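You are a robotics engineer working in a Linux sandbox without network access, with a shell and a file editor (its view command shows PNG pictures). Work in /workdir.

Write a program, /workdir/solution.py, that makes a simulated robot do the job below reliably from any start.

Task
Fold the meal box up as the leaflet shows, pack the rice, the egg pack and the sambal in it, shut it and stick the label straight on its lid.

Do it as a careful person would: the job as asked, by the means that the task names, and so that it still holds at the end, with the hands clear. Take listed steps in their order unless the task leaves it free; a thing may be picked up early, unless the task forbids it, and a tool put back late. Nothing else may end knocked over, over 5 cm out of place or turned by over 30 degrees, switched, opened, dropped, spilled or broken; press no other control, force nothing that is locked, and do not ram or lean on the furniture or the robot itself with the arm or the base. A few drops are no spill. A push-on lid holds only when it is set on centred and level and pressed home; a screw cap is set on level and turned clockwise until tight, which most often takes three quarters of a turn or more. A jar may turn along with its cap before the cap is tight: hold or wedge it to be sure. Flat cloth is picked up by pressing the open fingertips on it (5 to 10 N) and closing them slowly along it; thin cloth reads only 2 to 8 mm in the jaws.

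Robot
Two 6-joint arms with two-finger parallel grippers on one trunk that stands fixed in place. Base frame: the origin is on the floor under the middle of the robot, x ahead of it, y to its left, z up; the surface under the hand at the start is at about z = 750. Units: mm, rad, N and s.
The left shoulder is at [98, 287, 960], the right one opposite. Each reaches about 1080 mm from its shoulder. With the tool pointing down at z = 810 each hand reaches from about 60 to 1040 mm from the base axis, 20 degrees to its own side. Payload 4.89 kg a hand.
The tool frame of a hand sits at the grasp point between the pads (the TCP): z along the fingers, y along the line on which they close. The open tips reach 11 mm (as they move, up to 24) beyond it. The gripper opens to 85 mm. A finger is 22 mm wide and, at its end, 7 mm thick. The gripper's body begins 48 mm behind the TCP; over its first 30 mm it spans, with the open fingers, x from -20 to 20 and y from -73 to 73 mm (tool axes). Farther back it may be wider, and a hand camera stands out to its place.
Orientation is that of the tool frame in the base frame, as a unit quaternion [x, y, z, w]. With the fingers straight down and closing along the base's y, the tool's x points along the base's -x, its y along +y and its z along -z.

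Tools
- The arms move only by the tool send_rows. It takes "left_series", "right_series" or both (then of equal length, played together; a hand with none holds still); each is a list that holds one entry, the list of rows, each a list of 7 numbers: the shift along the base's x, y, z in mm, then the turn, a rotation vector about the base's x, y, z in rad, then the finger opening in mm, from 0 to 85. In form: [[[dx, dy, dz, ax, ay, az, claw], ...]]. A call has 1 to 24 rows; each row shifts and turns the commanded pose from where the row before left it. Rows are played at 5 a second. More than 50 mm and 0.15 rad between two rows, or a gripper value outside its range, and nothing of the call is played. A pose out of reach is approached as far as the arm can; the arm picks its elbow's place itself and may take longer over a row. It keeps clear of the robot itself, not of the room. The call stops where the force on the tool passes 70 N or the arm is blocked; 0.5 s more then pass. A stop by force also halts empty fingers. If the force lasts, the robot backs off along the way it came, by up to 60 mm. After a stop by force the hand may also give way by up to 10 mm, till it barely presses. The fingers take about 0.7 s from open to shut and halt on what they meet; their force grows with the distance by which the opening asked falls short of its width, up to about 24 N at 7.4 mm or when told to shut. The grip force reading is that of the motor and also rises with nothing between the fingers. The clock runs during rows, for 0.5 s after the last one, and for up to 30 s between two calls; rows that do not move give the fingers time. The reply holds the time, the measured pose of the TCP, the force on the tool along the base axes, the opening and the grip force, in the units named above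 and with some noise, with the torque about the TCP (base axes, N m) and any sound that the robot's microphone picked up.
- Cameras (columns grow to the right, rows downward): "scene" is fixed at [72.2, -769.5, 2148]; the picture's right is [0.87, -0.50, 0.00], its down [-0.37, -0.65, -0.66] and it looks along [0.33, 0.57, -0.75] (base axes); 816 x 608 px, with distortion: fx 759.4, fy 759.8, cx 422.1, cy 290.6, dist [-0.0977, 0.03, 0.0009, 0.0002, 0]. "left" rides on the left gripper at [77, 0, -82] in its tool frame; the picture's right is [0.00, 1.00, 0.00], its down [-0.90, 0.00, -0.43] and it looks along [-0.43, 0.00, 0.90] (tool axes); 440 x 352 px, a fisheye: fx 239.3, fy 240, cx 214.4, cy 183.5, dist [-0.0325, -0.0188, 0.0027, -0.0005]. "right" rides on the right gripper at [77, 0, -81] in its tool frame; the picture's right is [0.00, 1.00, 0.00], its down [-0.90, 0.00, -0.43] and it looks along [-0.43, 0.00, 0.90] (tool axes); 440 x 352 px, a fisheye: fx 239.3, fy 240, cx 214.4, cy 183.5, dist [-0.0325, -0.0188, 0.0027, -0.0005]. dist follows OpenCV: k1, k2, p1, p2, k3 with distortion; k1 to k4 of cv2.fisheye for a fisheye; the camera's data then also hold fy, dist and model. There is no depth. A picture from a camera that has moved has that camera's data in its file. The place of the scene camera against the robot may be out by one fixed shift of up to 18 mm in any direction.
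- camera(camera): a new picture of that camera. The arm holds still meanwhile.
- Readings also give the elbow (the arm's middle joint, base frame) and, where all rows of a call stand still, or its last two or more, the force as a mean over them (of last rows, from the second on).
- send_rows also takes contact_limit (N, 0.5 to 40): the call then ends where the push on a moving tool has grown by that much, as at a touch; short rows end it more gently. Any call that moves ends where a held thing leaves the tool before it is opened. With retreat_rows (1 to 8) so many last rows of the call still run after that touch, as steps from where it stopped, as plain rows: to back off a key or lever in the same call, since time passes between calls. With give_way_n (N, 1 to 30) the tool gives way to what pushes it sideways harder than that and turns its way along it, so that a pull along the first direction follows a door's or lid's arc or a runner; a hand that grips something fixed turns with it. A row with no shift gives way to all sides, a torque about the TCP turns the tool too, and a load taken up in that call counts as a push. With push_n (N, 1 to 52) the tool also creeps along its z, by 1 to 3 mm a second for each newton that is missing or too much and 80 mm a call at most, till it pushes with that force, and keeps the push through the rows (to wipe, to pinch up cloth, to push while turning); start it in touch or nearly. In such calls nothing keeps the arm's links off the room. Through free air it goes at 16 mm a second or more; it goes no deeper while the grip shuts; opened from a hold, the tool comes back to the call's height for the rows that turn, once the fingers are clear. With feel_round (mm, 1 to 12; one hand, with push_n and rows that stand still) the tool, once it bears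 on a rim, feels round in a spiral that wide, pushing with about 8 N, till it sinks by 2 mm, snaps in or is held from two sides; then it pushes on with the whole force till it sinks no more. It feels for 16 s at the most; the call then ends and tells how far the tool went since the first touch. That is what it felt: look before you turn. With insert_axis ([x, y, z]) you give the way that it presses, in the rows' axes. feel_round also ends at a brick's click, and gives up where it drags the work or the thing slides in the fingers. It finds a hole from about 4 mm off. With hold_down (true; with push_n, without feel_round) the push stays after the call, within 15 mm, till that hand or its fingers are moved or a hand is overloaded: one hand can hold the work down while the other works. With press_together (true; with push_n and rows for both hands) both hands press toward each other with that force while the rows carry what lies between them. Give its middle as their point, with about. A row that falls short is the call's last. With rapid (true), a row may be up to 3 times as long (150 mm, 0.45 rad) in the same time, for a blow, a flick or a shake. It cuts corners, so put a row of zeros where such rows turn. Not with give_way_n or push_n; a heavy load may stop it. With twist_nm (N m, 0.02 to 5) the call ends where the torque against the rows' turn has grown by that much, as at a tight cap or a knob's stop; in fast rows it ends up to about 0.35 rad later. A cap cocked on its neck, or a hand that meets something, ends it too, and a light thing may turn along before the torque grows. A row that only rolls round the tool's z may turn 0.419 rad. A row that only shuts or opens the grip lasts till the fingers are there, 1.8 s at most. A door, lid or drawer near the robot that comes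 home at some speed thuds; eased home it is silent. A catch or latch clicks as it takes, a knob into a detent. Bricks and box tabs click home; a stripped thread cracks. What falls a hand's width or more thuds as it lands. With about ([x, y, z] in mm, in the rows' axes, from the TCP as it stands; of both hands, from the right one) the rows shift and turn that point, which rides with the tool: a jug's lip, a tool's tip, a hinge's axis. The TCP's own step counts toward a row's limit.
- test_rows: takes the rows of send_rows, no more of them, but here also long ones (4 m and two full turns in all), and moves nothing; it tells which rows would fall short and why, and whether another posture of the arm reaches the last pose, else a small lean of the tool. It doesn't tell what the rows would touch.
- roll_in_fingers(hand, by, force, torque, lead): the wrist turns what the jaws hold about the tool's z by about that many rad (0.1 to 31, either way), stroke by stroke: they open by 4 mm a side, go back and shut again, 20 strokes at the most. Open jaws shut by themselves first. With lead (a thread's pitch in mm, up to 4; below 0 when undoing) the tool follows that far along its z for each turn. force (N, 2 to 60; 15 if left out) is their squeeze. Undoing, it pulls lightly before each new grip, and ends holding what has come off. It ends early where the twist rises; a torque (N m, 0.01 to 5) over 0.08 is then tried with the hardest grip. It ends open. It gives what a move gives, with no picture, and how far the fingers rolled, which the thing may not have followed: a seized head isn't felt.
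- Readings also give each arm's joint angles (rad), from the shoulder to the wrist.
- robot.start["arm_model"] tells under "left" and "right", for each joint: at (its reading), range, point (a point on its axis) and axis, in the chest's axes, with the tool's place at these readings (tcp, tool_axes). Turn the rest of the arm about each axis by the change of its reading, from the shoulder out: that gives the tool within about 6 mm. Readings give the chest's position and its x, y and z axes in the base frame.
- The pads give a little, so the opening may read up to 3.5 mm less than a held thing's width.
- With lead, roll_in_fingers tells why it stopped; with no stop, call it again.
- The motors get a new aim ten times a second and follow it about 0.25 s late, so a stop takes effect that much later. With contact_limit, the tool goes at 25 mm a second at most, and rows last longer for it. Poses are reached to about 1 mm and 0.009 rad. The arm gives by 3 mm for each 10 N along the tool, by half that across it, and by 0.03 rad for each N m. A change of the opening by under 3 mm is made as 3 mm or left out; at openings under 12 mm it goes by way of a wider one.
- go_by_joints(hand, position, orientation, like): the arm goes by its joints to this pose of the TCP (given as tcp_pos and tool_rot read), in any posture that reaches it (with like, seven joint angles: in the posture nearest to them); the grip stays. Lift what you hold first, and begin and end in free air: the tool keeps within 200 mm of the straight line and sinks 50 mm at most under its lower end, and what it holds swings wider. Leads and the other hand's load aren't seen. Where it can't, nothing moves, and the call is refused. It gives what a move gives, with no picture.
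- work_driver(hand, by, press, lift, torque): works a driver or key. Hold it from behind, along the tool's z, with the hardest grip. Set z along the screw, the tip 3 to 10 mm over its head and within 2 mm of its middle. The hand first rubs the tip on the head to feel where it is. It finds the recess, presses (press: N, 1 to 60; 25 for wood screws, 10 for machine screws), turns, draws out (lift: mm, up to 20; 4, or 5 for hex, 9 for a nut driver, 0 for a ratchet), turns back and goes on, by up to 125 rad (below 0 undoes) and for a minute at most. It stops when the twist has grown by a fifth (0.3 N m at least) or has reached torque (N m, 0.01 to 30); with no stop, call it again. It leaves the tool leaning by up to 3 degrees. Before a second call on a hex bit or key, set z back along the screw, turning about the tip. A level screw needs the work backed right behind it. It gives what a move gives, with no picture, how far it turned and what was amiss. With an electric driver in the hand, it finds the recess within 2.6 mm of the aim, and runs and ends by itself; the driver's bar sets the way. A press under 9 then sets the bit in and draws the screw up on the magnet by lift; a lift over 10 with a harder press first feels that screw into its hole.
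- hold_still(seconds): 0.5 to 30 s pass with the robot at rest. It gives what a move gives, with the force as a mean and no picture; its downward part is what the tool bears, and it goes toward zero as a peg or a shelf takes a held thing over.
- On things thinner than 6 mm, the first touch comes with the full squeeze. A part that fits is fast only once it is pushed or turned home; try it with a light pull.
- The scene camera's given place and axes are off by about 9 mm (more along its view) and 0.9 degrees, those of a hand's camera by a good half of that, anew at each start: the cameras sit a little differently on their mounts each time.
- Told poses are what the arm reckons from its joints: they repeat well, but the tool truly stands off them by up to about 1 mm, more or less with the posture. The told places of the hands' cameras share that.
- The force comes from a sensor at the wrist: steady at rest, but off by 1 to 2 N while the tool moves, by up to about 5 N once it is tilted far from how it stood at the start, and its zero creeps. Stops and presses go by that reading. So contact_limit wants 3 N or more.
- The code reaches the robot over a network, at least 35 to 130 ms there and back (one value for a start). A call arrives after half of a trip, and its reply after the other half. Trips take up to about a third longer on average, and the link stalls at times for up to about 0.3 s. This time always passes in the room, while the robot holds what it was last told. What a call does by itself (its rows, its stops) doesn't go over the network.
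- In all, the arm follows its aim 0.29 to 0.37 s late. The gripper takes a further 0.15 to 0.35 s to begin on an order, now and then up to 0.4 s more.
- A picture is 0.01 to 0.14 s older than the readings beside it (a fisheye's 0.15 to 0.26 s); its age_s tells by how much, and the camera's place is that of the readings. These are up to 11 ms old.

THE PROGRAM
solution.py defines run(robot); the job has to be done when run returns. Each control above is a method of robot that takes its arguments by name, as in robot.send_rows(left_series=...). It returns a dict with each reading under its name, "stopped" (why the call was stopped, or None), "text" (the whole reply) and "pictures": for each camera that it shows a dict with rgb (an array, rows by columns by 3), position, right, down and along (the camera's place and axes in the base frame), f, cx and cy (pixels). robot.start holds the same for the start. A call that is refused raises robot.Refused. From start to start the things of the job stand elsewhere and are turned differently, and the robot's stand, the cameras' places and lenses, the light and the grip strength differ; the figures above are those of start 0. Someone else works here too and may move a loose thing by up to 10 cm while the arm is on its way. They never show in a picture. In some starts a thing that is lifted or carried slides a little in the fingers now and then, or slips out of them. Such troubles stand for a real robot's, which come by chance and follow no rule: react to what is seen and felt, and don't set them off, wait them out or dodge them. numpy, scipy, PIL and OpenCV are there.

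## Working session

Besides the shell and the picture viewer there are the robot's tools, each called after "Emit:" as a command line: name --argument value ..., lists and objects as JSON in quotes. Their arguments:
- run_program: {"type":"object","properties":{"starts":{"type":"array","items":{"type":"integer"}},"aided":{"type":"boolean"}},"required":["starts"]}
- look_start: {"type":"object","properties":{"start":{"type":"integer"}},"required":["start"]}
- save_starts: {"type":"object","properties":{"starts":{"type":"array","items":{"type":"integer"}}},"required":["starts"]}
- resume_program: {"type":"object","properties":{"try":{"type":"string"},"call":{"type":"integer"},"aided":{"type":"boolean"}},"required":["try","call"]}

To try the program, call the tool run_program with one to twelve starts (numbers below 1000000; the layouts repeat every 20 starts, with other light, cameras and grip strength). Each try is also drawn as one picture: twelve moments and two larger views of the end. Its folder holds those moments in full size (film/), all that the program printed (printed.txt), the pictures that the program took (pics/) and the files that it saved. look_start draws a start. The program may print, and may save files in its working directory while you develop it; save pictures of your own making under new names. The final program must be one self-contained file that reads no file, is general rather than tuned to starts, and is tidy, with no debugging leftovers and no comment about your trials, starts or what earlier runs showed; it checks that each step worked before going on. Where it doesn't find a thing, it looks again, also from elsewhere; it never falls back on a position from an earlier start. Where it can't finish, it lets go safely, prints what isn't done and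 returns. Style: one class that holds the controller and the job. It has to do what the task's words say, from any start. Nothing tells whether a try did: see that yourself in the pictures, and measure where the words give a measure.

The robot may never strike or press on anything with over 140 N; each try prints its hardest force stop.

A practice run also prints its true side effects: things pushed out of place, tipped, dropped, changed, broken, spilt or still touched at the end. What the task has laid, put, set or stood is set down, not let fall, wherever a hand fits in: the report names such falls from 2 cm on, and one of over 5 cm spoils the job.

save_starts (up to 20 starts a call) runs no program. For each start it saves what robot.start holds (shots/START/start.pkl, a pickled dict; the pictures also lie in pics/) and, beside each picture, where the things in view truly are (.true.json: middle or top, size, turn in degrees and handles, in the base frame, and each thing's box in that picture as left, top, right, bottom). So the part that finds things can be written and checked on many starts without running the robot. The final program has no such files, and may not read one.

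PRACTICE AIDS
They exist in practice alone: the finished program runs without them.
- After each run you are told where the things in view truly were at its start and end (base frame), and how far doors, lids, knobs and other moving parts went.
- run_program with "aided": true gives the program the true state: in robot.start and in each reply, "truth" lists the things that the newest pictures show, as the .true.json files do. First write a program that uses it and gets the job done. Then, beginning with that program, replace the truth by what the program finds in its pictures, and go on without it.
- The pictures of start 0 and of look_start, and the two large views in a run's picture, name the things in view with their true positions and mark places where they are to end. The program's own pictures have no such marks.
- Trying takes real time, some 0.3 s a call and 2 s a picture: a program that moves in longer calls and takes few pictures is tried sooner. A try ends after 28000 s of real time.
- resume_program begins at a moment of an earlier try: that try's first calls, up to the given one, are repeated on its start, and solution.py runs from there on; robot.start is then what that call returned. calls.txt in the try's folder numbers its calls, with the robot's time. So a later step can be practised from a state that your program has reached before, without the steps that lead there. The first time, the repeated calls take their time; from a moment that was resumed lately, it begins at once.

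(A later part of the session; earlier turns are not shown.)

```bash
cd /workdir; ls; wc -l job.py; cat build.py mkrec.sh; cat dev.py
```

```text
__pycache__
build.py
c1.py
c2.py
c3.py
c4.py
c5.py
c6.py
c7.py
c8.py
c9.py
dev.py
dev_055.py
ds.py
fake.py
job.py
job_022.py
job_029.py
job_040.py
job_044.py
job_046.py
job_052.py
job_054.py
job_055.py
job_056.py
job_063.py
job_070.py
job_071.py
job_072.py
lab.py
lib.py
mkrec.sh
model.py
p1.py
p2.py
pics
plan.py
q1.py
q2.py
q3.py
q4.py
replay.py
runs
see.py
see_055.py
shots
sol_steps.py
solution.py
start0
steps.py
t1.py
t10.py
t2.py
t3.py
t4.py
t5.py
t6.py
t7.py
t8.py
t9.py
tools.py
tp.py
tq.py
v
wrap.py
1416 job.py
import re,ast,sys
s=open('/workdir/job.py').read()
s=s.replace("    def note(self, text):\n        pass\n\n","")
s=re.sub(r"^ *self\.note\(.*\)\n","",s,flags=re.M)
ast.parse(s); assert 'note' not in s
open(sys.argv[1] if len(sys.argv)>1 else '/workdir/solution.py','w').write(s)
print(len(s.split('\n')),'lines; long:',[i+1 for i,l in enumerate(s.split('\n')) if len(l)>120])
python build.py /tmp/sol.py && python - <<'P'
s=open('/tmp/sol.py').read()
a=s.index("def run(robot):")
s=s[:a]+'''class Recorder:
    def __init__(self, robot):
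        self.robot, self.start, self.Refused = robot, robot.start, robot.Refused
        self.tape = [('start', {}, robot.start)]

    def __getattr__(self, name):
        def call(**options):
            try:
                reply = getattr(self.robot, name)(**options)
            except self.Refused as refusal:
                self.tape.append((name, options, dict(refused=str(refusal))))
                raise
            self.tape.append((name, options, reply))
            return reply
        return call


def run(robot):
    import pickle
    recorder = Recorder(robot)
    try:
        Job(recorder).work()
    finally:
        with open('tape.pkl', 'wb') as file:
            pickle.dump(recorder.tape, file)
'''
open('/workdir/solution.py','w').write(s)
P
import numpy as np, time, re, pickle, builtins
import job
from job import *
from lib import SH
np.set_printoptions(precision=1,suppress=True,linewidth=200)
NM={'back':'B','front':'F','lid':'lid','tuck':'tuck'}
for s_,k in(('left','L'),('right','R')):
    for a,b in(('front ear','fe'),('back ear','be'),('outer','out'),('top','top'),('inner','in'),('wing','wing')): NM[f'{s_} {a}']=k+b
class Tape:
    """records calls; on a resume, serves the first n calls from an earlier try's tape"""
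    def __init__(s,robot,tr=None,n=0):
        s.r=robot; s.Refused=robot.Refused; s.n=n; s._n=0; s.truth={}; s.known={}
        s.tape=pickle.load(open(f'/workdir/runs/{tr}/tape.pkl','rb'))[:n+1] if tr else [('start',{},robot.start)]
        s.start=s.tape[0][2]; s.eat(s.start)
    def eat(s,r):
        s.truth={t['name']:t for t in r.get('truth',[])}; s.known.update(s.truth)
    @property
    def live(s): return s._n>=s.n
    def __getattr__(s,name):
        def call(**kw):
            s._n+=1
            if s._n<=s.n:
                nm,k,r=s.tape[s._n]
                if nm!=name: raise SystemError(f'tape mismatch at {s._n}: {nm} vs {name}')
            else:
                try: r=getattr(s.r,name)(**kw)
                except s.Refused as e: r=dict(refused=str(e))
                s.tape.append((name,kw,r))
            if 'refused' in r: raise s.Refused(r['refused'])
            s.eat(r); return r
        return call
    def save(s): pickle.dump(s.tape,open('tape.pkl','wb'))
class Dev(Job):
    def __init__(s,robot):
        super().__init__(robot); s.t0=time.time(); s.last={}; s.tag='start'; s.shots=[]; s.seen={}; s.pend=''
        plain=getattr(job,'_rec',job.recognise); job._rec=plain
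        def rec(views,name,*a,**k):
            p=plain(views,name,*a,**k); t=s.robot.known.get(name.replace('hanging ',''))
            if p is None: s.pend+=f' <{name[:4]} None>'
            elif t:
                q=s.label_pose(p) if 'label' in name else p; y=t['yaw']+90*('label' in name)
                s.pend+=f" <{name[:4]} err{q[:2]-t['centre'][:2]} {0 if name=='sambal' else (q[3]-y+90)%180-90:.1f}>"
            return p
        job.recognise=rec
    def log(s,t):
        if getattr(s.robot,'live',1):
            with open('log.txt','a') as f: f.write(re.sub(r' +',' ',t).replace('[ ','[').replace(' ]',']')+'\n')
    def look(s,*sides):
        v=super().look(*sides)
        s.shots.append(dict(tag=s.tag,n=s.robot._n,sides=sides or tuple(HAND),shape=dict(s.shape),box=s.box.copy(),mounts={k:m.copy() for k,m in s.mounts.items()},
            tints={k:list(m) for k,m in s.tints.items()},state={k:x for k,x in s.state.items() if k not in('pictures','truth','arm_model')},known=dict(s.robot.known)))
        return v
    def err(s):
        b=s.robot.known.get('meal box')
        if not b: return None
        return np.r_[(s.axes.T@(np.array(b['centre'])-s.origin))[:2],(b['yaw']+90-s.box[3]+180)%360-180]
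    def locate(s,*a):
        t=time.process_time(); r=super().locate(*a); e=s.err()
        s.pend+=('None' if r is None else f'/{r:.0f}')+('' if e is None or np.abs(e*[1,1,2]).max()<2 else f'e{e}')+(f'({time.process_time()-t:.0f}s)' if time.process_time()-t>2 else '')
        return r
    def gauge(s,panel):
        a=super().gauge(panel); t={SH[n]:t['now'] for n,t in s.robot.known.items() if n in SH}.get(NM[panel],np.nan)
        s.pend+=f' G{NM[panel]}={a:.0f}/{t:.0f}'; return a
    def send(s,rows,**o):
        st=super().send(rows,**o)
        x=[l.split(';')[0] for l in s.state['text'].split('\n') if not l.startswith(('left','right','chest','clock','stopped: None','stops so')) and l.strip() and 'as much as was asked' not in l and 'left the tool' not in l]
        if x: s.log(f'     >> #{s.robot._n} '+str(x))
        return st
    def note(s,tag):
        if re.match(r'L-?\d',tag): s.pend+=' '+tag; return
        if tag[0]=='G': return
        s.tag=tag[:30]; o=f'{tag} #{s.robot._n} t={s.state["clock"]:.0f}{s.pend}'; s.pend=''; T=s.robot.truth
        for h in HAND:
            cur=np.r_[s.tip(h),s.read(h,'force')]
            if np.abs(cur-s.last.get(h,cur+9)).max()<2.5 or tag.startswith('done'): continue
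            s.last[h]=cur; o+=f' |{HAND[h][0]} {s.tip(h)} F{np.round(s.axes.T@s.read(h,"force")).astype(int)} w{s.read(h,"gripper_width"):.0f}'
        now={SH[n]:t['now'] for n,t in T.items() if n in SH}
        a=' '.join(f'{k}={v:.0f}' for k,v in now.items() if abs(v-s.last.get(k,0))>1.4)
        s.last.update({k:v for k,v in now.items() if abs(v-s.last.get(k,0))>1.4})
        b=T.get('meal box')
        if b:
            cur=np.r_[s.err(),b['tilt']]
            if np.abs((cur-s.last.get('box',0))*[1,1,2,1]).max()>1.5: s.last['box']=cur; a+=f" box{cur}"
        for n in ('rice','egg pack','sambal','label'):
            t=T.get(n)
            if t:
                c=np.array(t['centre']); inb=np.linalg.norm((c-s.origin)[:2])<110
                cur=np.r_[s.axes.T@(c-s.origin) if inb else c,t['yaw']-s.box[3]*inb,t['tilt']]
                if np.abs(cur-s.last.setdefault(n,cur)).max()>(0.9 if n=='label' or not inb else 4): s.last[n]=cur; a+=f" {n[:4]}{cur}"
        if tag.startswith(('slid','done find')): a+=f' at{s.box}'
        s.log(o+' | '+a)

def drive(robot,body,cls=None,tr=None,n=0):
    import traceback
    t=Tape(robot,tr,n); d=(cls or Dev)(t)
    try: body(d)
    except Exception: d.log(traceback.format_exc()); print('EXC at',d.tag,traceback.format_exc()[-200:])
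    finally:
        d.note('end'); t.save(); pickle.dump(d.shots,open('shots.pkl','wb')); print('last:',d.tag,'real',round(time.time()-d.t0))

def hybrid(old,names,base=Dev):
    import importlib; O=importlib.import_module(old).Job
    class H(base): pass
    for n in names:
        def f(s,*a,n=n,**k): return (getattr(base,n) if s.robot.live else getattr(O,n))(s,*a,**k)
        setattr(H,n,f)
    return H
```

```bash
cd /workdir; sed -n 1,420p job.py
```

```text
"""Folds a meal box from its flat blank, packs it, shuts it and sticks its label on.

Lengths are in mm and angles in degrees. The pose of a thing is x, y, z and its turn about the vertical.
The box's frame stands on the table under the middle of the base; its axes point ahead (to the lid), left and up.
A target for a hand is a position, an orientation and an opening.
"""
import re
from functools import partial

import cv2
import numpy as np
from scipy.ndimage import binary_closing, binary_erosion, binary_fill_holes, map_coordinates
from scipy.spatial.transform import Rotation as Rot

LEFT, RIGHT = 1, -1
HAND = {LEFT: 'left', RIGHT: 'right'}
DOWN = np.diag([-1.0, 1.0, -1.0])
SHOULDER = (60, 420)
PADS = np.array([0, 30, 113])
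PAD_LINES = [[(-10.8, 42.5, -12), (-10.8, 42.5, 5)], [(-6, 42.5, 11.4), (6, 42.5, 11.4)],
             [(9.5, 44, 10.1), (9.5, 48, 10.1)]]
LOOKOUTS = [(500, 310, 1080), (430, 190, 1100), (620, 430, 1050)]

TABLE, BOARD, FEEDER, CARD = 750.0, 8.0, 75.0, 2.6
HALF_U, HALF_V, WALL, LID_TOP = 60.4, 98.4, 73.0, 76.0
LABEL_V, BAND = -20.8, 36.5
PINCH, LAY = 22.0, 36.0
# where the red band shows (ahead, left, turn) while the label hangs true over the lid
HANGING = (-9.0, 1.0, 3.0)
LOCKED = ('outer', 'top', 'inner', 'front ear', 'back ear')
# width in the jaws, lean of the hand toward the robot, place in the box (ahead, side)
FOOD = {'rice': (50, 18, 17.5, LEFT), 'egg pack': (48, 18, 22.5, RIGHT), 'sambal': (47, 0, -29, 0)}
# image in which the thing is dark, by how much at least, length and width, heights of its rims, their corner radius,
# share of the rims that must show
LOOKS = {'rice': ('not green', 0.25, (79, 49), (6, 15), 10, 0.4),
         'egg pack': ('not red', 0.25, (70, 48), (1, 20), 3, 0.4),
         'sambal': ('dim', 0.25, (47, 47), (19, 19), 23.5, 0.68),
         'sambal upside down': ('not cream', 0.62, (44, 44), (0, 17), 22, 0.64),
         'label': ('not red', 0.25, (100, 17), (0, 0), 0.1, 0.45),
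         'hanging label': ('not red', 0.25, (100, 13), (0, 0), 0.1, 0.2)}

# Plan views in the box's frame of what must stay clear of the board and the feeder.
BODY = [(-135, -150), (-135, 150), (95, 150), (95, -150)]
FLAT_SIDE = [(-62, 100), (-62, 251), (62, 251), (62, 100)]
EDGE_FINGER = [(-12, 250), (-12, 276), (12, 276), (12, 250)]
WING_FINGER = [(225, 105), (225, 135), (252, 141), (266, 118)]
WING_HAND = [(200, 90), (200, 135), (322, 165), (333, 135), (310, 90)]
EAR_HAND = [(118, 135), (150, 238), (116, 275), (60, 275), (-205, 208), (-130, 125)]
EAR_KNUCKLE = [(122, 135), (114, 258), (25, 256), (-118, 190), (-114, 135)]
SIDE_HAND = [(-24, 190), (-22, 338), (22, 338), (24, 190)]
HOLDER = [(-66, 205), (-66, 256), (66, 256), (66, 205)]
EAR_POSES = [((105, 139, 14), 47, 0), ((25, 133, 40), 52, 0), ((-112, 142, 90), 26, 16), ((-106, 140, 45), 28, 19)]
# working hand, its outline, the other hand's outline, and the working hand's poses nearest to its shoulder
# (fingertip, lean sideways, lean toward the robot)
STAGES = {'right ears': (RIGHT, EAR_HAND, FLAT_SIDE, EAR_POSES), 'left ears': (LEFT, EAR_KNUCKLE, HOLDER, EAR_POSES),
          'left side': (LEFT, EDGE_FINGER, BODY, [((0, 255, 8), 22, 0)]),
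          'right side': (RIGHT, SIDE_HAND, BODY, [((0, 255, 8), 22, 0)]),
          'packing': (RIGHT, EDGE_FINGER, BODY, [((-80, 56, 110), 0, 54)])}


# -------------------------------------------------------------------- geometry
def rot(axis, degrees):
    return Rot.from_euler(axis, degrees, degrees=True).as_matrix()


def sin(degrees):
    return np.sin(np.radians(degrees))


def cos(degrees):
    return np.cos(np.radians(degrees))


def placed(points, pose):
    """Points of a thing's frame in the base frame."""
    c, s = cos(pose[3]), sin(pose[3])
    return points @ np.array([[c, s, 0], [-s, c, 0], [0, 0, 1]]) + pose[:3]


def tool(turn=0.0, left=0.0, near=0.0):
    """Fingers down, turned about their own axis, the hand leaning to the left and toward the robot."""
    return rot('y', -near) @ rot('x', -left) @ rot('z', turn) @ DOWN


def tip_length(opening):
    """How far the fingertips reach beyond the TCP."""
    return 24 - 57 * (cos(6) - np.sqrt(1 - (opening / 114 - sin(6)) ** 2))


def finger_reach(direction, orientation):
    """How far the shut fingers' end stands out from their tip in a direction."""
    x, y, z = direction @ orientation
    return max(7 * abs(x) + 7 * abs(y) - 4 * z + 4 * np.hypot(x, z), 11 * abs(x) + 13 * abs(y) - 7 * z)


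def chain(lengths, bends):
    """Reach and height of the lower free edge of a row of hinged panels."""
    a = np.cumsum(bends)
    return np.dot(lengths, cos(a)) + CARD / 2 * sin(a[-1]), np.dot(lengths, sin(a)) + CARD / 2 * (1 - cos(a[-1]))


def beside(angle, length, height, lean):
    """Where the shut fingers' tip stands, out from a flap's hinge, when they touch its outside."""
    up = np.arange(0.0, 42)
    half = np.where(up < 7, 3.7 + np.sqrt(3.3 ** 2 - np.maximum(3.3 - up, 0) ** 2), 13)
    x = up * sin(lean) - half * cos(lean)
    z = height + up * cos(lean) + half * sin(lean)
    along = (z - CARD / 2 + CARD / 2 * cos(angle)) / sin(angle)
    face = along * cos(angle) + CARD / 2 * sin(angle)
    return np.max((face - x)[along <= length]), height


def outline(corners, spacing=15.0, side=LEFT):
    """Points along a closed polygon, mirrored for the right side."""
    corners = np.array(corners, float) * [1, side]
    return np.vstack([np.linspace(a, b, int(np.linalg.norm(b - a) / spacing) + 1, endpoint=False)
                      for a, b in zip(corners, np.roll(corners, -1, 0))])


def beyond(places, pose, half):
    """How far places (x + iy) lie outside a rectangle with this pose and these half sizes."""
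    z = (places - pose[..., :2] @ [1, 1j]) * np.exp(-1j * np.radians(pose[..., 3]))
    x, y = np.abs(z.real) - half[0], np.abs(z.imag) - half[1]
    return np.hypot(np.maximum(x, 0), np.maximum(y, 0)) + np.minimum(np.maximum(x, y), 0)


def gap(points, poses, block):
    """Least distance from points of the box's plan to a rectangle (pose, half sizes), for each pose of the box."""
    places = np.exp(1j * np.radians(poses[:, 3:])) * (points @ [1, 1j]) + poses[:, :2] @ [[1], [1j]]
    return beyond(places, *block).min(1)


def arm_span(side, tip, left, near, poses):
    """Distance from the shoulder to the wrist, with the fingertip at a point of the box, for each pose of the box."""
    fingers, turn = tool(0, left, near)[:, 2], np.exp(1j * np.radians(poses[:, 3] * side))
    wrist = np.array(tip) - 266 * fingers
    flat = poses[:, 0] + 1j * side * poses[:, 1] + turn * complex(*wrist[:2]) - complex(*SHOULDER)
    ahead = np.sqrt(np.maximum(abs(flat) ** 2 - 134 ** 2, 1))
    lean = (turn * complex(*fingers[:2]) * (ahead - 134j) / flat).real
    return abs(ahead + 1j * (wrist[2] - 210) + 100 * (fingers[2] - 1j * lean) / np.hypot(lean, fingers[2]))


# -------------------------------------------------------------------- the blank
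def blank():
    """The blank's panels as they lie flat: parent, foot of the crease, outline."""
    def both_sides(corners):
        return corners + [(u, -v) for u, v in corners[::-1]]

    def both_ends(corners):
        return corners + [(-u, v) for u, v in corners[::-1]]

    panels = {'base': (None, None, both_sides([(-HALF_U, HALF_V), (HALF_U, HALF_V)])),
              'front': ('base', (-HALF_U, 0),
                        both_sides([(-122, 4), (-126, 10), (-133.2, 13), (-133.2, 95), (-HALF_U, 95)])),
              'back': ('base', (HALF_U, 0), both_sides([(HALF_U, 95), (133.5, 95)])),
              'lid': ('back', (133.5, 0), both_sides([(133.5, 87), (251, 87)])),
              'tuck': ('lid', (251, 0), both_sides([(251, 82), (299, 82), (311, 76.5), (317, 62)]))}
    ear = [(63, 95), (130.8, 95), (128.7, 127), (115.7, 150.4), (63, 150.4)]
    for side, hand in HAND.items():
        for name, parent, crease, corners in (
                ('front ear', 'front', 95, [(-u, v) for u, v in ear]), ('back ear', 'back', 95, ear),
                ('wing', 'lid', 86.9,
                 [(134.4, 87), (142.4, 110), (157.8, 129.4), (184, 148.6), (198, 150.4), (220, 150.4), (243.7, 87)]),
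                ('outer', 'base', HALF_V, both_ends([(61.6, HALF_V), (61.6, 171.3)])),
                ('top', hand + ' outer', 171.3, both_ends([(57.7, 171.3), (57.7, 178.2)])),
                ('inner', hand + ' top', 178.2,
                 both_ends([(57.4, 178.2), (54.4, 248.2), (45, 248.2), (42.5, 251), (20, 251), (17.5, 248.2)]))):
            panels[f'{hand} {name}'] = parent, (0, side * crease), [(u, side * v) for u, v in corners]
    return panels


PANELS = blank()


def fold(shape, spacing):
    """Points along the rim of each panel, on both faces, in the box's frame; shape holds the creases' angles."""
    frames, rims = {}, {}
    for name, (parent, crease, corners) in PANELS.items():
        r, t = frames.get(parent, (np.eye(3), np.array([0, 0, CARD / 2])))
        if parent:
            foot = np.array([*crease, 0.0])
            turn = Rot.from_rotvec(np.cross(np.sign(foot), [0, 0, shape.get(name, 0)]), degrees=True).as_matrix()
            r, t = r @ turn, t + r @ (foot - turn @ foot)
        frames[name] = r, t
        rim = outline(corners, spacing) @ r[:, :2].T + t
        rims[name] = np.array([rim - CARD / 2 * r[:, 2], rim + CARD / 2 * r[:, 2]])
    return rims


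def firm(shape):
    """The panels whose place is sure, as they lie flat or are locked."""
    def flat(name):
        return name is None or (not shape.get(name) and flat(PANELS[name][0]))

    locked = [hand for hand in HAND.values() if shape.get(hand + ' outer', 0) > 80]
    return ([name for name in PANELS if flat(name)]
            + [f'{hand} {part}' for hand in locked for part in LOCKED]
            + ['front', 'back'] * (len(locked) == 2)
            + ['lid', 'tuck', 'left wing', 'right wing'] * (shape.get('lid', 0) > 85))


def prism(length, width, low, high, corner):
    """Rims of a block with rounded corners."""
    angles = np.add.outer([0, 90, 180, 270], np.linspace(5, 85, 5)).ravel()
    ring = np.stack([cos(angles), sin(angles)], 1)
    rim = outline(corner * ring + np.sign(ring) * [length / 2 - corner, width / 2 - corner], 5)
    return {'block': np.array([np.insert(rim, 2, z, axis=1) for z in (low, high)])}


# -------------------------------------------------------------------- pictures
def project(view, points, mount=None):
    """Pixels of points; mount is the camera's shift, and its turn about the pads, from its told place."""
    mount = view['mount'] if mount is None else mount
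    turn = Rot.from_rotvec(mount[3:], degrees=True).as_matrix()
    p = ((points - view['position']) @ view['axes'] - PADS - mount[:3]) @ turn + PADS
    radius = np.hypot(p[..., :1], p[..., 1:2]) + 1e-9
    angle = np.arctan2(radius, p[..., 2:])
    bent = angle * (1 + np.polyval([*view['dist'][::-1], 0], np.minimum(angle, 1.2) ** 2))
    return p[..., :2] / radius * bent * [view['f'], view['fy']] + [view['cx'], view['cy']]


def sample(image, pixels):
    return map_coordinates(image, [pixels[..., 1], pixels[..., 0]], order=1, output=float)


def paint(view, polygons, scale=1):
    mask = np.zeros(np.array(view['free'].shape) // scale, np.uint8)
    for pixels in polygons:
        cv2.fillPoly(mask, [np.int32(((pixels + 0.5) / scale - 0.5) * 16)], 1, shift=4)
    return mask


def hand_balls(opening):
    """Balls (x, y, z, radius) in the tool frame that cover a hand's fingers, and its body."""
    half = opening / 2
    knots = np.array([(half + 5, 8, 13), (half + 7, 40, 15), (half + 17, 55, 20),
                      (np.interp(opening, [0, 85], [38, 52]), 88, 27)])
    finger = np.vstack([np.linspace(a, b, 6) for a, b in zip(knots, knots[1:])])
    fingers = [(0, side * y, tip_length(opening) - up, radius) for side in HAND for y, up, radius in finger]
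    body = [(0, 0, -z, 48) for z in range(95, 300, 30)] + [(80, 0, -100, 34)]
    return np.array(fingers + [(0, y, -72, 24) for y in (-20, 0, 20)]), np.array(body)


def table_tint(rgb):
    """The picture's colour of the grey table, which is the least yellow of its large areas."""
    pixels = cv2.blur(rgb.astype(np.float32), (5, 5)).reshape(-1, 3)
    pixels = pixels[(pixels.min(1) > 70) & (pixels.max(1) < 230)]
    warmth = np.log(pixels[:, 0] / pixels[:, 2])
    counts, bins = np.histogram(warmth, np.arange(-0.4, 0.6, 0.02))
    first = np.argmax(counts > 0.25 * counts.max())
    grey = pixels[abs(warmth - bins[first + np.argmax(counts[first:first + 3])] - 0.01) < 0.03].mean(0)
    return grey / grey.mean()


def make_view(picture, side, hands, tint, mount):
    """A picture with the images that tell the things apart, and the mask of what the hands leave free."""
    view = dict(picture, side=side, hand=hands[side][:2], mount=mount,
                axes=np.array([picture[k] for k in ('right', 'down', 'along')]).T)
    raw = cv2.GaussianBlur(picture['rgb'].astype(np.float32), (0, 0), 0.7)
    view['colour'] = colour = (raw / tint + 3).astype(np.float32)
    red, green, blue = np.log(colour).transpose(2, 0, 1)
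    limit = np.interp(raw[..., :2].mean(2), [40, 140, 210, 235, 255], [0.15, 0.09, 0.075, 0.045, -0.04])
    view['table'] = np.clip(0.5 + (limit - red + blue) / 0.09, 0, 1)
    for key, excess in (('not green', (green - red - 0.15) / 0.24), ('not red', (red - 2 * green + blue - 0.25) / 0.4)):
        patches = binary_fill_holes(binary_closing(excess > 0, iterations=2))
        view[key] = np.clip(0.5 - excess, 0, 1) * ~binary_erosion(patches)
    view['dim'] = -2 * blue
    warmth = cv2.blur(red - blue, (3, 3))
    warmth -= cv2.medianBlur(np.uint8(np.clip(warmth, -0.05, 0.05) * 1000 + 50), 121) / 1000 - 0.05
    not_cream = np.clip(abs(warmth - 0.11) / 0.04 - 1.6, 0, 1)
    view['not cream'] = cv2.morphologyEx(not_cream, cv2.MORPH_OPEN, np.ones((7, 7)))
    view['free'] = free = np.zeros(red.shape, np.uint8)
    cv2.circle(free, (int(view['cx']), int(view['cy'])), int(0.95 * view['f']), 1, -1)
    for hand, (position, axes, opening) in hands.items():
        fingers, body = hand_balls(opening)
        balls = fingers if hand == side else np.vstack([fingers, body])
        middles = position + balls[:, :3] @ axes.T
        radii = view['f'] * np.arcsin(np.minimum(balls[:, 3] / np.linalg.norm(middles - view['position'], axis=1), 1))
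        for pixel, radius in zip(project(view, middles), radii):
            cv2.circle(free, tuple(map(int, pixel)), int(radius), 0, -1)
    view['coarse'] = {k: cv2.resize(view['table'] * free, None, fx=1 / k, fy=1 / k, interpolation=cv2.INTER_AREA)
                      for k in (2, 4)}
    return view


def pad_view(view):
    """The view in the frame of its own hand."""
    position, axes = view['hand']
    return dict(view, position=(view['position'] - position) @ axes, axes=axes.T @ view['axes'],
                free=np.ones_like(view['free']), light=np.log(view['colour'].sum(2)) / 0.8)


def pad_edges(view, pose):
    """Points on the outline of the open pads in their own camera, and the outward steps there."""
    lines = np.array([np.linspace(a, b, 10) * [1, side, 1] for side in HAND for a, b in PAD_LINES])
    along = np.gradient(project(view, placed(lines, pose)), axis=1)
    steps = along[..., ::-1] * [1, -1] / np.linalg.norm(along, axis=2, keepdims=True) * np.sign(lines[..., 1:2])
    return lines.reshape(-1, 3), steps.reshape(-1, 2)


def silhouette(rims, sure, view, pose):
    """Points of the sure parts on a thing's outline in a picture, and the outward steps there (a pixel or 1 mm)."""
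    pixels = {name: project(view, placed(rim, pose)) for name, rim in rims.items()}
    cover = paint(view, [face for name in sure for face in pixels[name]])
    unsure = paint(view, [face for name in rims if name not in sure for face in pixels[name]])
    cover |= cv2.dilate(unsure, np.ones((9, 9)))
    clear = view['free'] * (1 - cover)
    found = []
    for name in sure:
        points, ahead = (rims[name] + np.roll(rims[name], -1, 1)) / 2, np.roll(pixels[name], -1, 1)
        along, faces = (ahead - pixels[name]).mean(0), (ahead + pixels[name]) / 2
        length = np.linalg.norm(along, axis=1, keepdims=True) + 1e-9
        distance = np.linalg.norm(placed(points[0], pose) - view['position'], axis=1, keepdims=True)
        stretch = np.maximum(view['f'] / distance, 1)
        for way in (1, -1):
            step = way * along[:, ::-1] * [1, -1] / length * stretch
            outer = np.argmax((faces * step).sum(2), 0), np.arange(len(step))
            keep = np.min([sample(image, faces[outer] + k * step)
                           for image, k in ((clear, 2.5), (clear, 5), (view['free'], -4))], 0) > 0.7
            found.append(np.hstack([points[outer], step])[keep & (length[:, 0] > 1.5)])
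    found = np.vstack(found)
    return found[:, :3], found[:, 3:]


def find_edges(view, outside, pixels, steps, reach):
    """Where the image named outside rises along each outward step, and whether it does."""
    offsets = np.arange(-reach - 4, reach + 4.1, 0.5)
    line = pixels[:, None] + offsets[:, None] * steps[:, None]
    kernel = np.array([[-1] * 6 + [-0.6, -0.3, 0, 0.3, 0.6] + [1] * 6]) / 6.9
    rise = cv2.filter2D(sample(view[outside], line), -1, kernel)[:, 8:-8]
    best = np.arange(len(pixels)), np.argmax(rise * (1 - 0.3 * (offsets[8:-8] / reach) ** 2), 1)
    edges = line[:, 8:-8][best]
    free = sample(view['free'], edges + 3 * steps) * sample(view['free'], edges - 3 * steps)
    seen = (rise[best] > 0.45) & (free > 0.9)
    offsets = np.arange(-2.5, 2.6, 0.25)
    line = edges[:, None] + offsets[:, None] * steps[:, None]
    slope = sum(np.gradient(sample(view['colour'][..., k], line), axis=1) ** 2 for k in range(3))
    slope = slope * np.hanning(len(offsets)) + 1e-12
    return edges + steps * (slope @ offsets / slope.sum(1))[:, None], seen


def track(views, outside, edge_points, pose, spread, reaches):
    """Fits a pose to the edges in the pictures and, if spread has twelve more entries, also the cameras' mounts.

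    Returns the pose, the share of the outline that was found, and how far the pose may be off.
    """
    mounts = {view['side']: view['mount'] for view in views}
    x = np.concatenate([pose] + [mounts.get(side, np.zeros(6)) for side in HAND])
    basis = np.eye(16)[np.flatnonzero(spread)] * np.pad(spread, (0, 16 - len(spread)))
    change = np.zeros(len(basis))
    for reach in reaches:
        slopes, misses, seen = [], [], []
        for view in views:
            points, steps = edge_points(view, x[:4])
            if len(points) == 0:
                continue
            mount = slice(4, 10) if view['side'] == LEFT else slice(10, 16)
            pixels = [project(view, placed(points, y[:4]), y[mount]) for y in (x, *(x + basis / 100))]
            edges, found = find_edges(view, outside, pixels[0], steps, reach)
            across = steps / (steps ** 2).sum(1, keepdims=True)
            slopes.append(100 * ((pixels[1:] - pixels[0]) * across).sum(2).T)
            misses.append(((edges - pixels[0]) * across).sum(1))
            seen.append(found)
        if not seen:
            return pose, 0.0, np.inf
        slopes, misses, seen = np.vstack(slopes), np.concatenate(misses), np.concatenate(seen)
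        step = np.zeros(len(basis))
        for width in (reach, reach / 2, reach / 3, reach / 4, reach / 4):
            weights = seen / (1 + ((misses - slopes @ step) / width) ** 2) ** 2 / 4
            step = np.linalg.solve(slopes.T * weights @ slopes + np.eye(len(basis)),
                                   slopes.T * weights @ misses - change)
        change, x = change + step, x + step @ basis
        for side, mount in mounts.items():
            mount[:] = x[4:10] if side == LEFT else x[10:]
    fits = seen & (abs(misses - slopes @ step) < 1.6)
    found, whole = (slopes.T * k @ slopes / 4 + np.eye(len(basis)) for k in (fits, 1))
    doubt = np.sqrt(np.diag(basis.T @ np.linalg.inv(found) @ basis))
    return x[:4], np.linalg.eigvals(np.linalg.solve(whole, found)).real.min(), np.max(doubt[:4] * [1, 1, 0, 2])


def contrast(views, rims, pose, scale):
    """How much table shows just outside the box's outline, less what shows inside it."""
    points = placed(np.vstack([rim.mean(0) for rim in rims.values()]), pose)
    ends = np.cumsum([rim.shape[1] for rim in rims.values()])
    total = 0.0
    for view in views:
        mask = paint(view, np.split(project(view, points), ends[:-1]), scale)
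        total += (view['coarse'][scale] * (cv2.dilate(mask, np.ones((5, 5))) - 2.0 * mask)).sum()
    return total


def search(views, rims, pose, reach):
    """The likeliest poses of the box within reach of a pose."""
    def best(middle, ranges, steps, count):
        grid = np.meshgrid(*(np.arange(-(r // s), r // s + 1) * s for r, s in zip(ranges, steps)))
        poses = middle + np.insert(np.stack(grid, -1).reshape(-1, 3), 2, 0, axis=1)
        return poses[np.argsort([-contrast(views, rims, p, 4) for p in poses])[:count]]

    coarse = np.array([24.0, 24.0, 9.0])
    found = best(pose, (reach, reach, 45), coarse, 5)
    for k in (2, 3, 5):
        found = [best(p, coarse / k, coarse / k, 1)[0] for p in found]
    return sorted(found, key=lambda p: -contrast(views, rims, p, 4))


def spots(view, outside, darker, middle, reach, size, turns):
    """Poses of the likeliest dark patches of this length and width on a level plane."""
    steps = np.arange(-reach, reach, 3.0)
    grid = middle + np.stack(np.meshgrid(steps, steps, 0), -1)[:, :, 0]
    pixels = project(view, grid)
    seen = np.float32(sample(view['free'], pixels) > 0.5)
    value = seen * np.float32(sample(view[outside], pixels))
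    span = 3 * np.arange(-(size[0] // 5) - 5, size[0] // 5 + 6)
    scores = []
    for turn in turns:
        z = (span + 1j * span[:, None]) * np.exp(-1j * np.radians(turn))
        if size[0] > size[1]:
            out = np.maximum(abs(z.real) - size[0] / 2, abs(z.imag) - size[1] / 2)
        else:
            out = abs(z) - size[0] / 2
```

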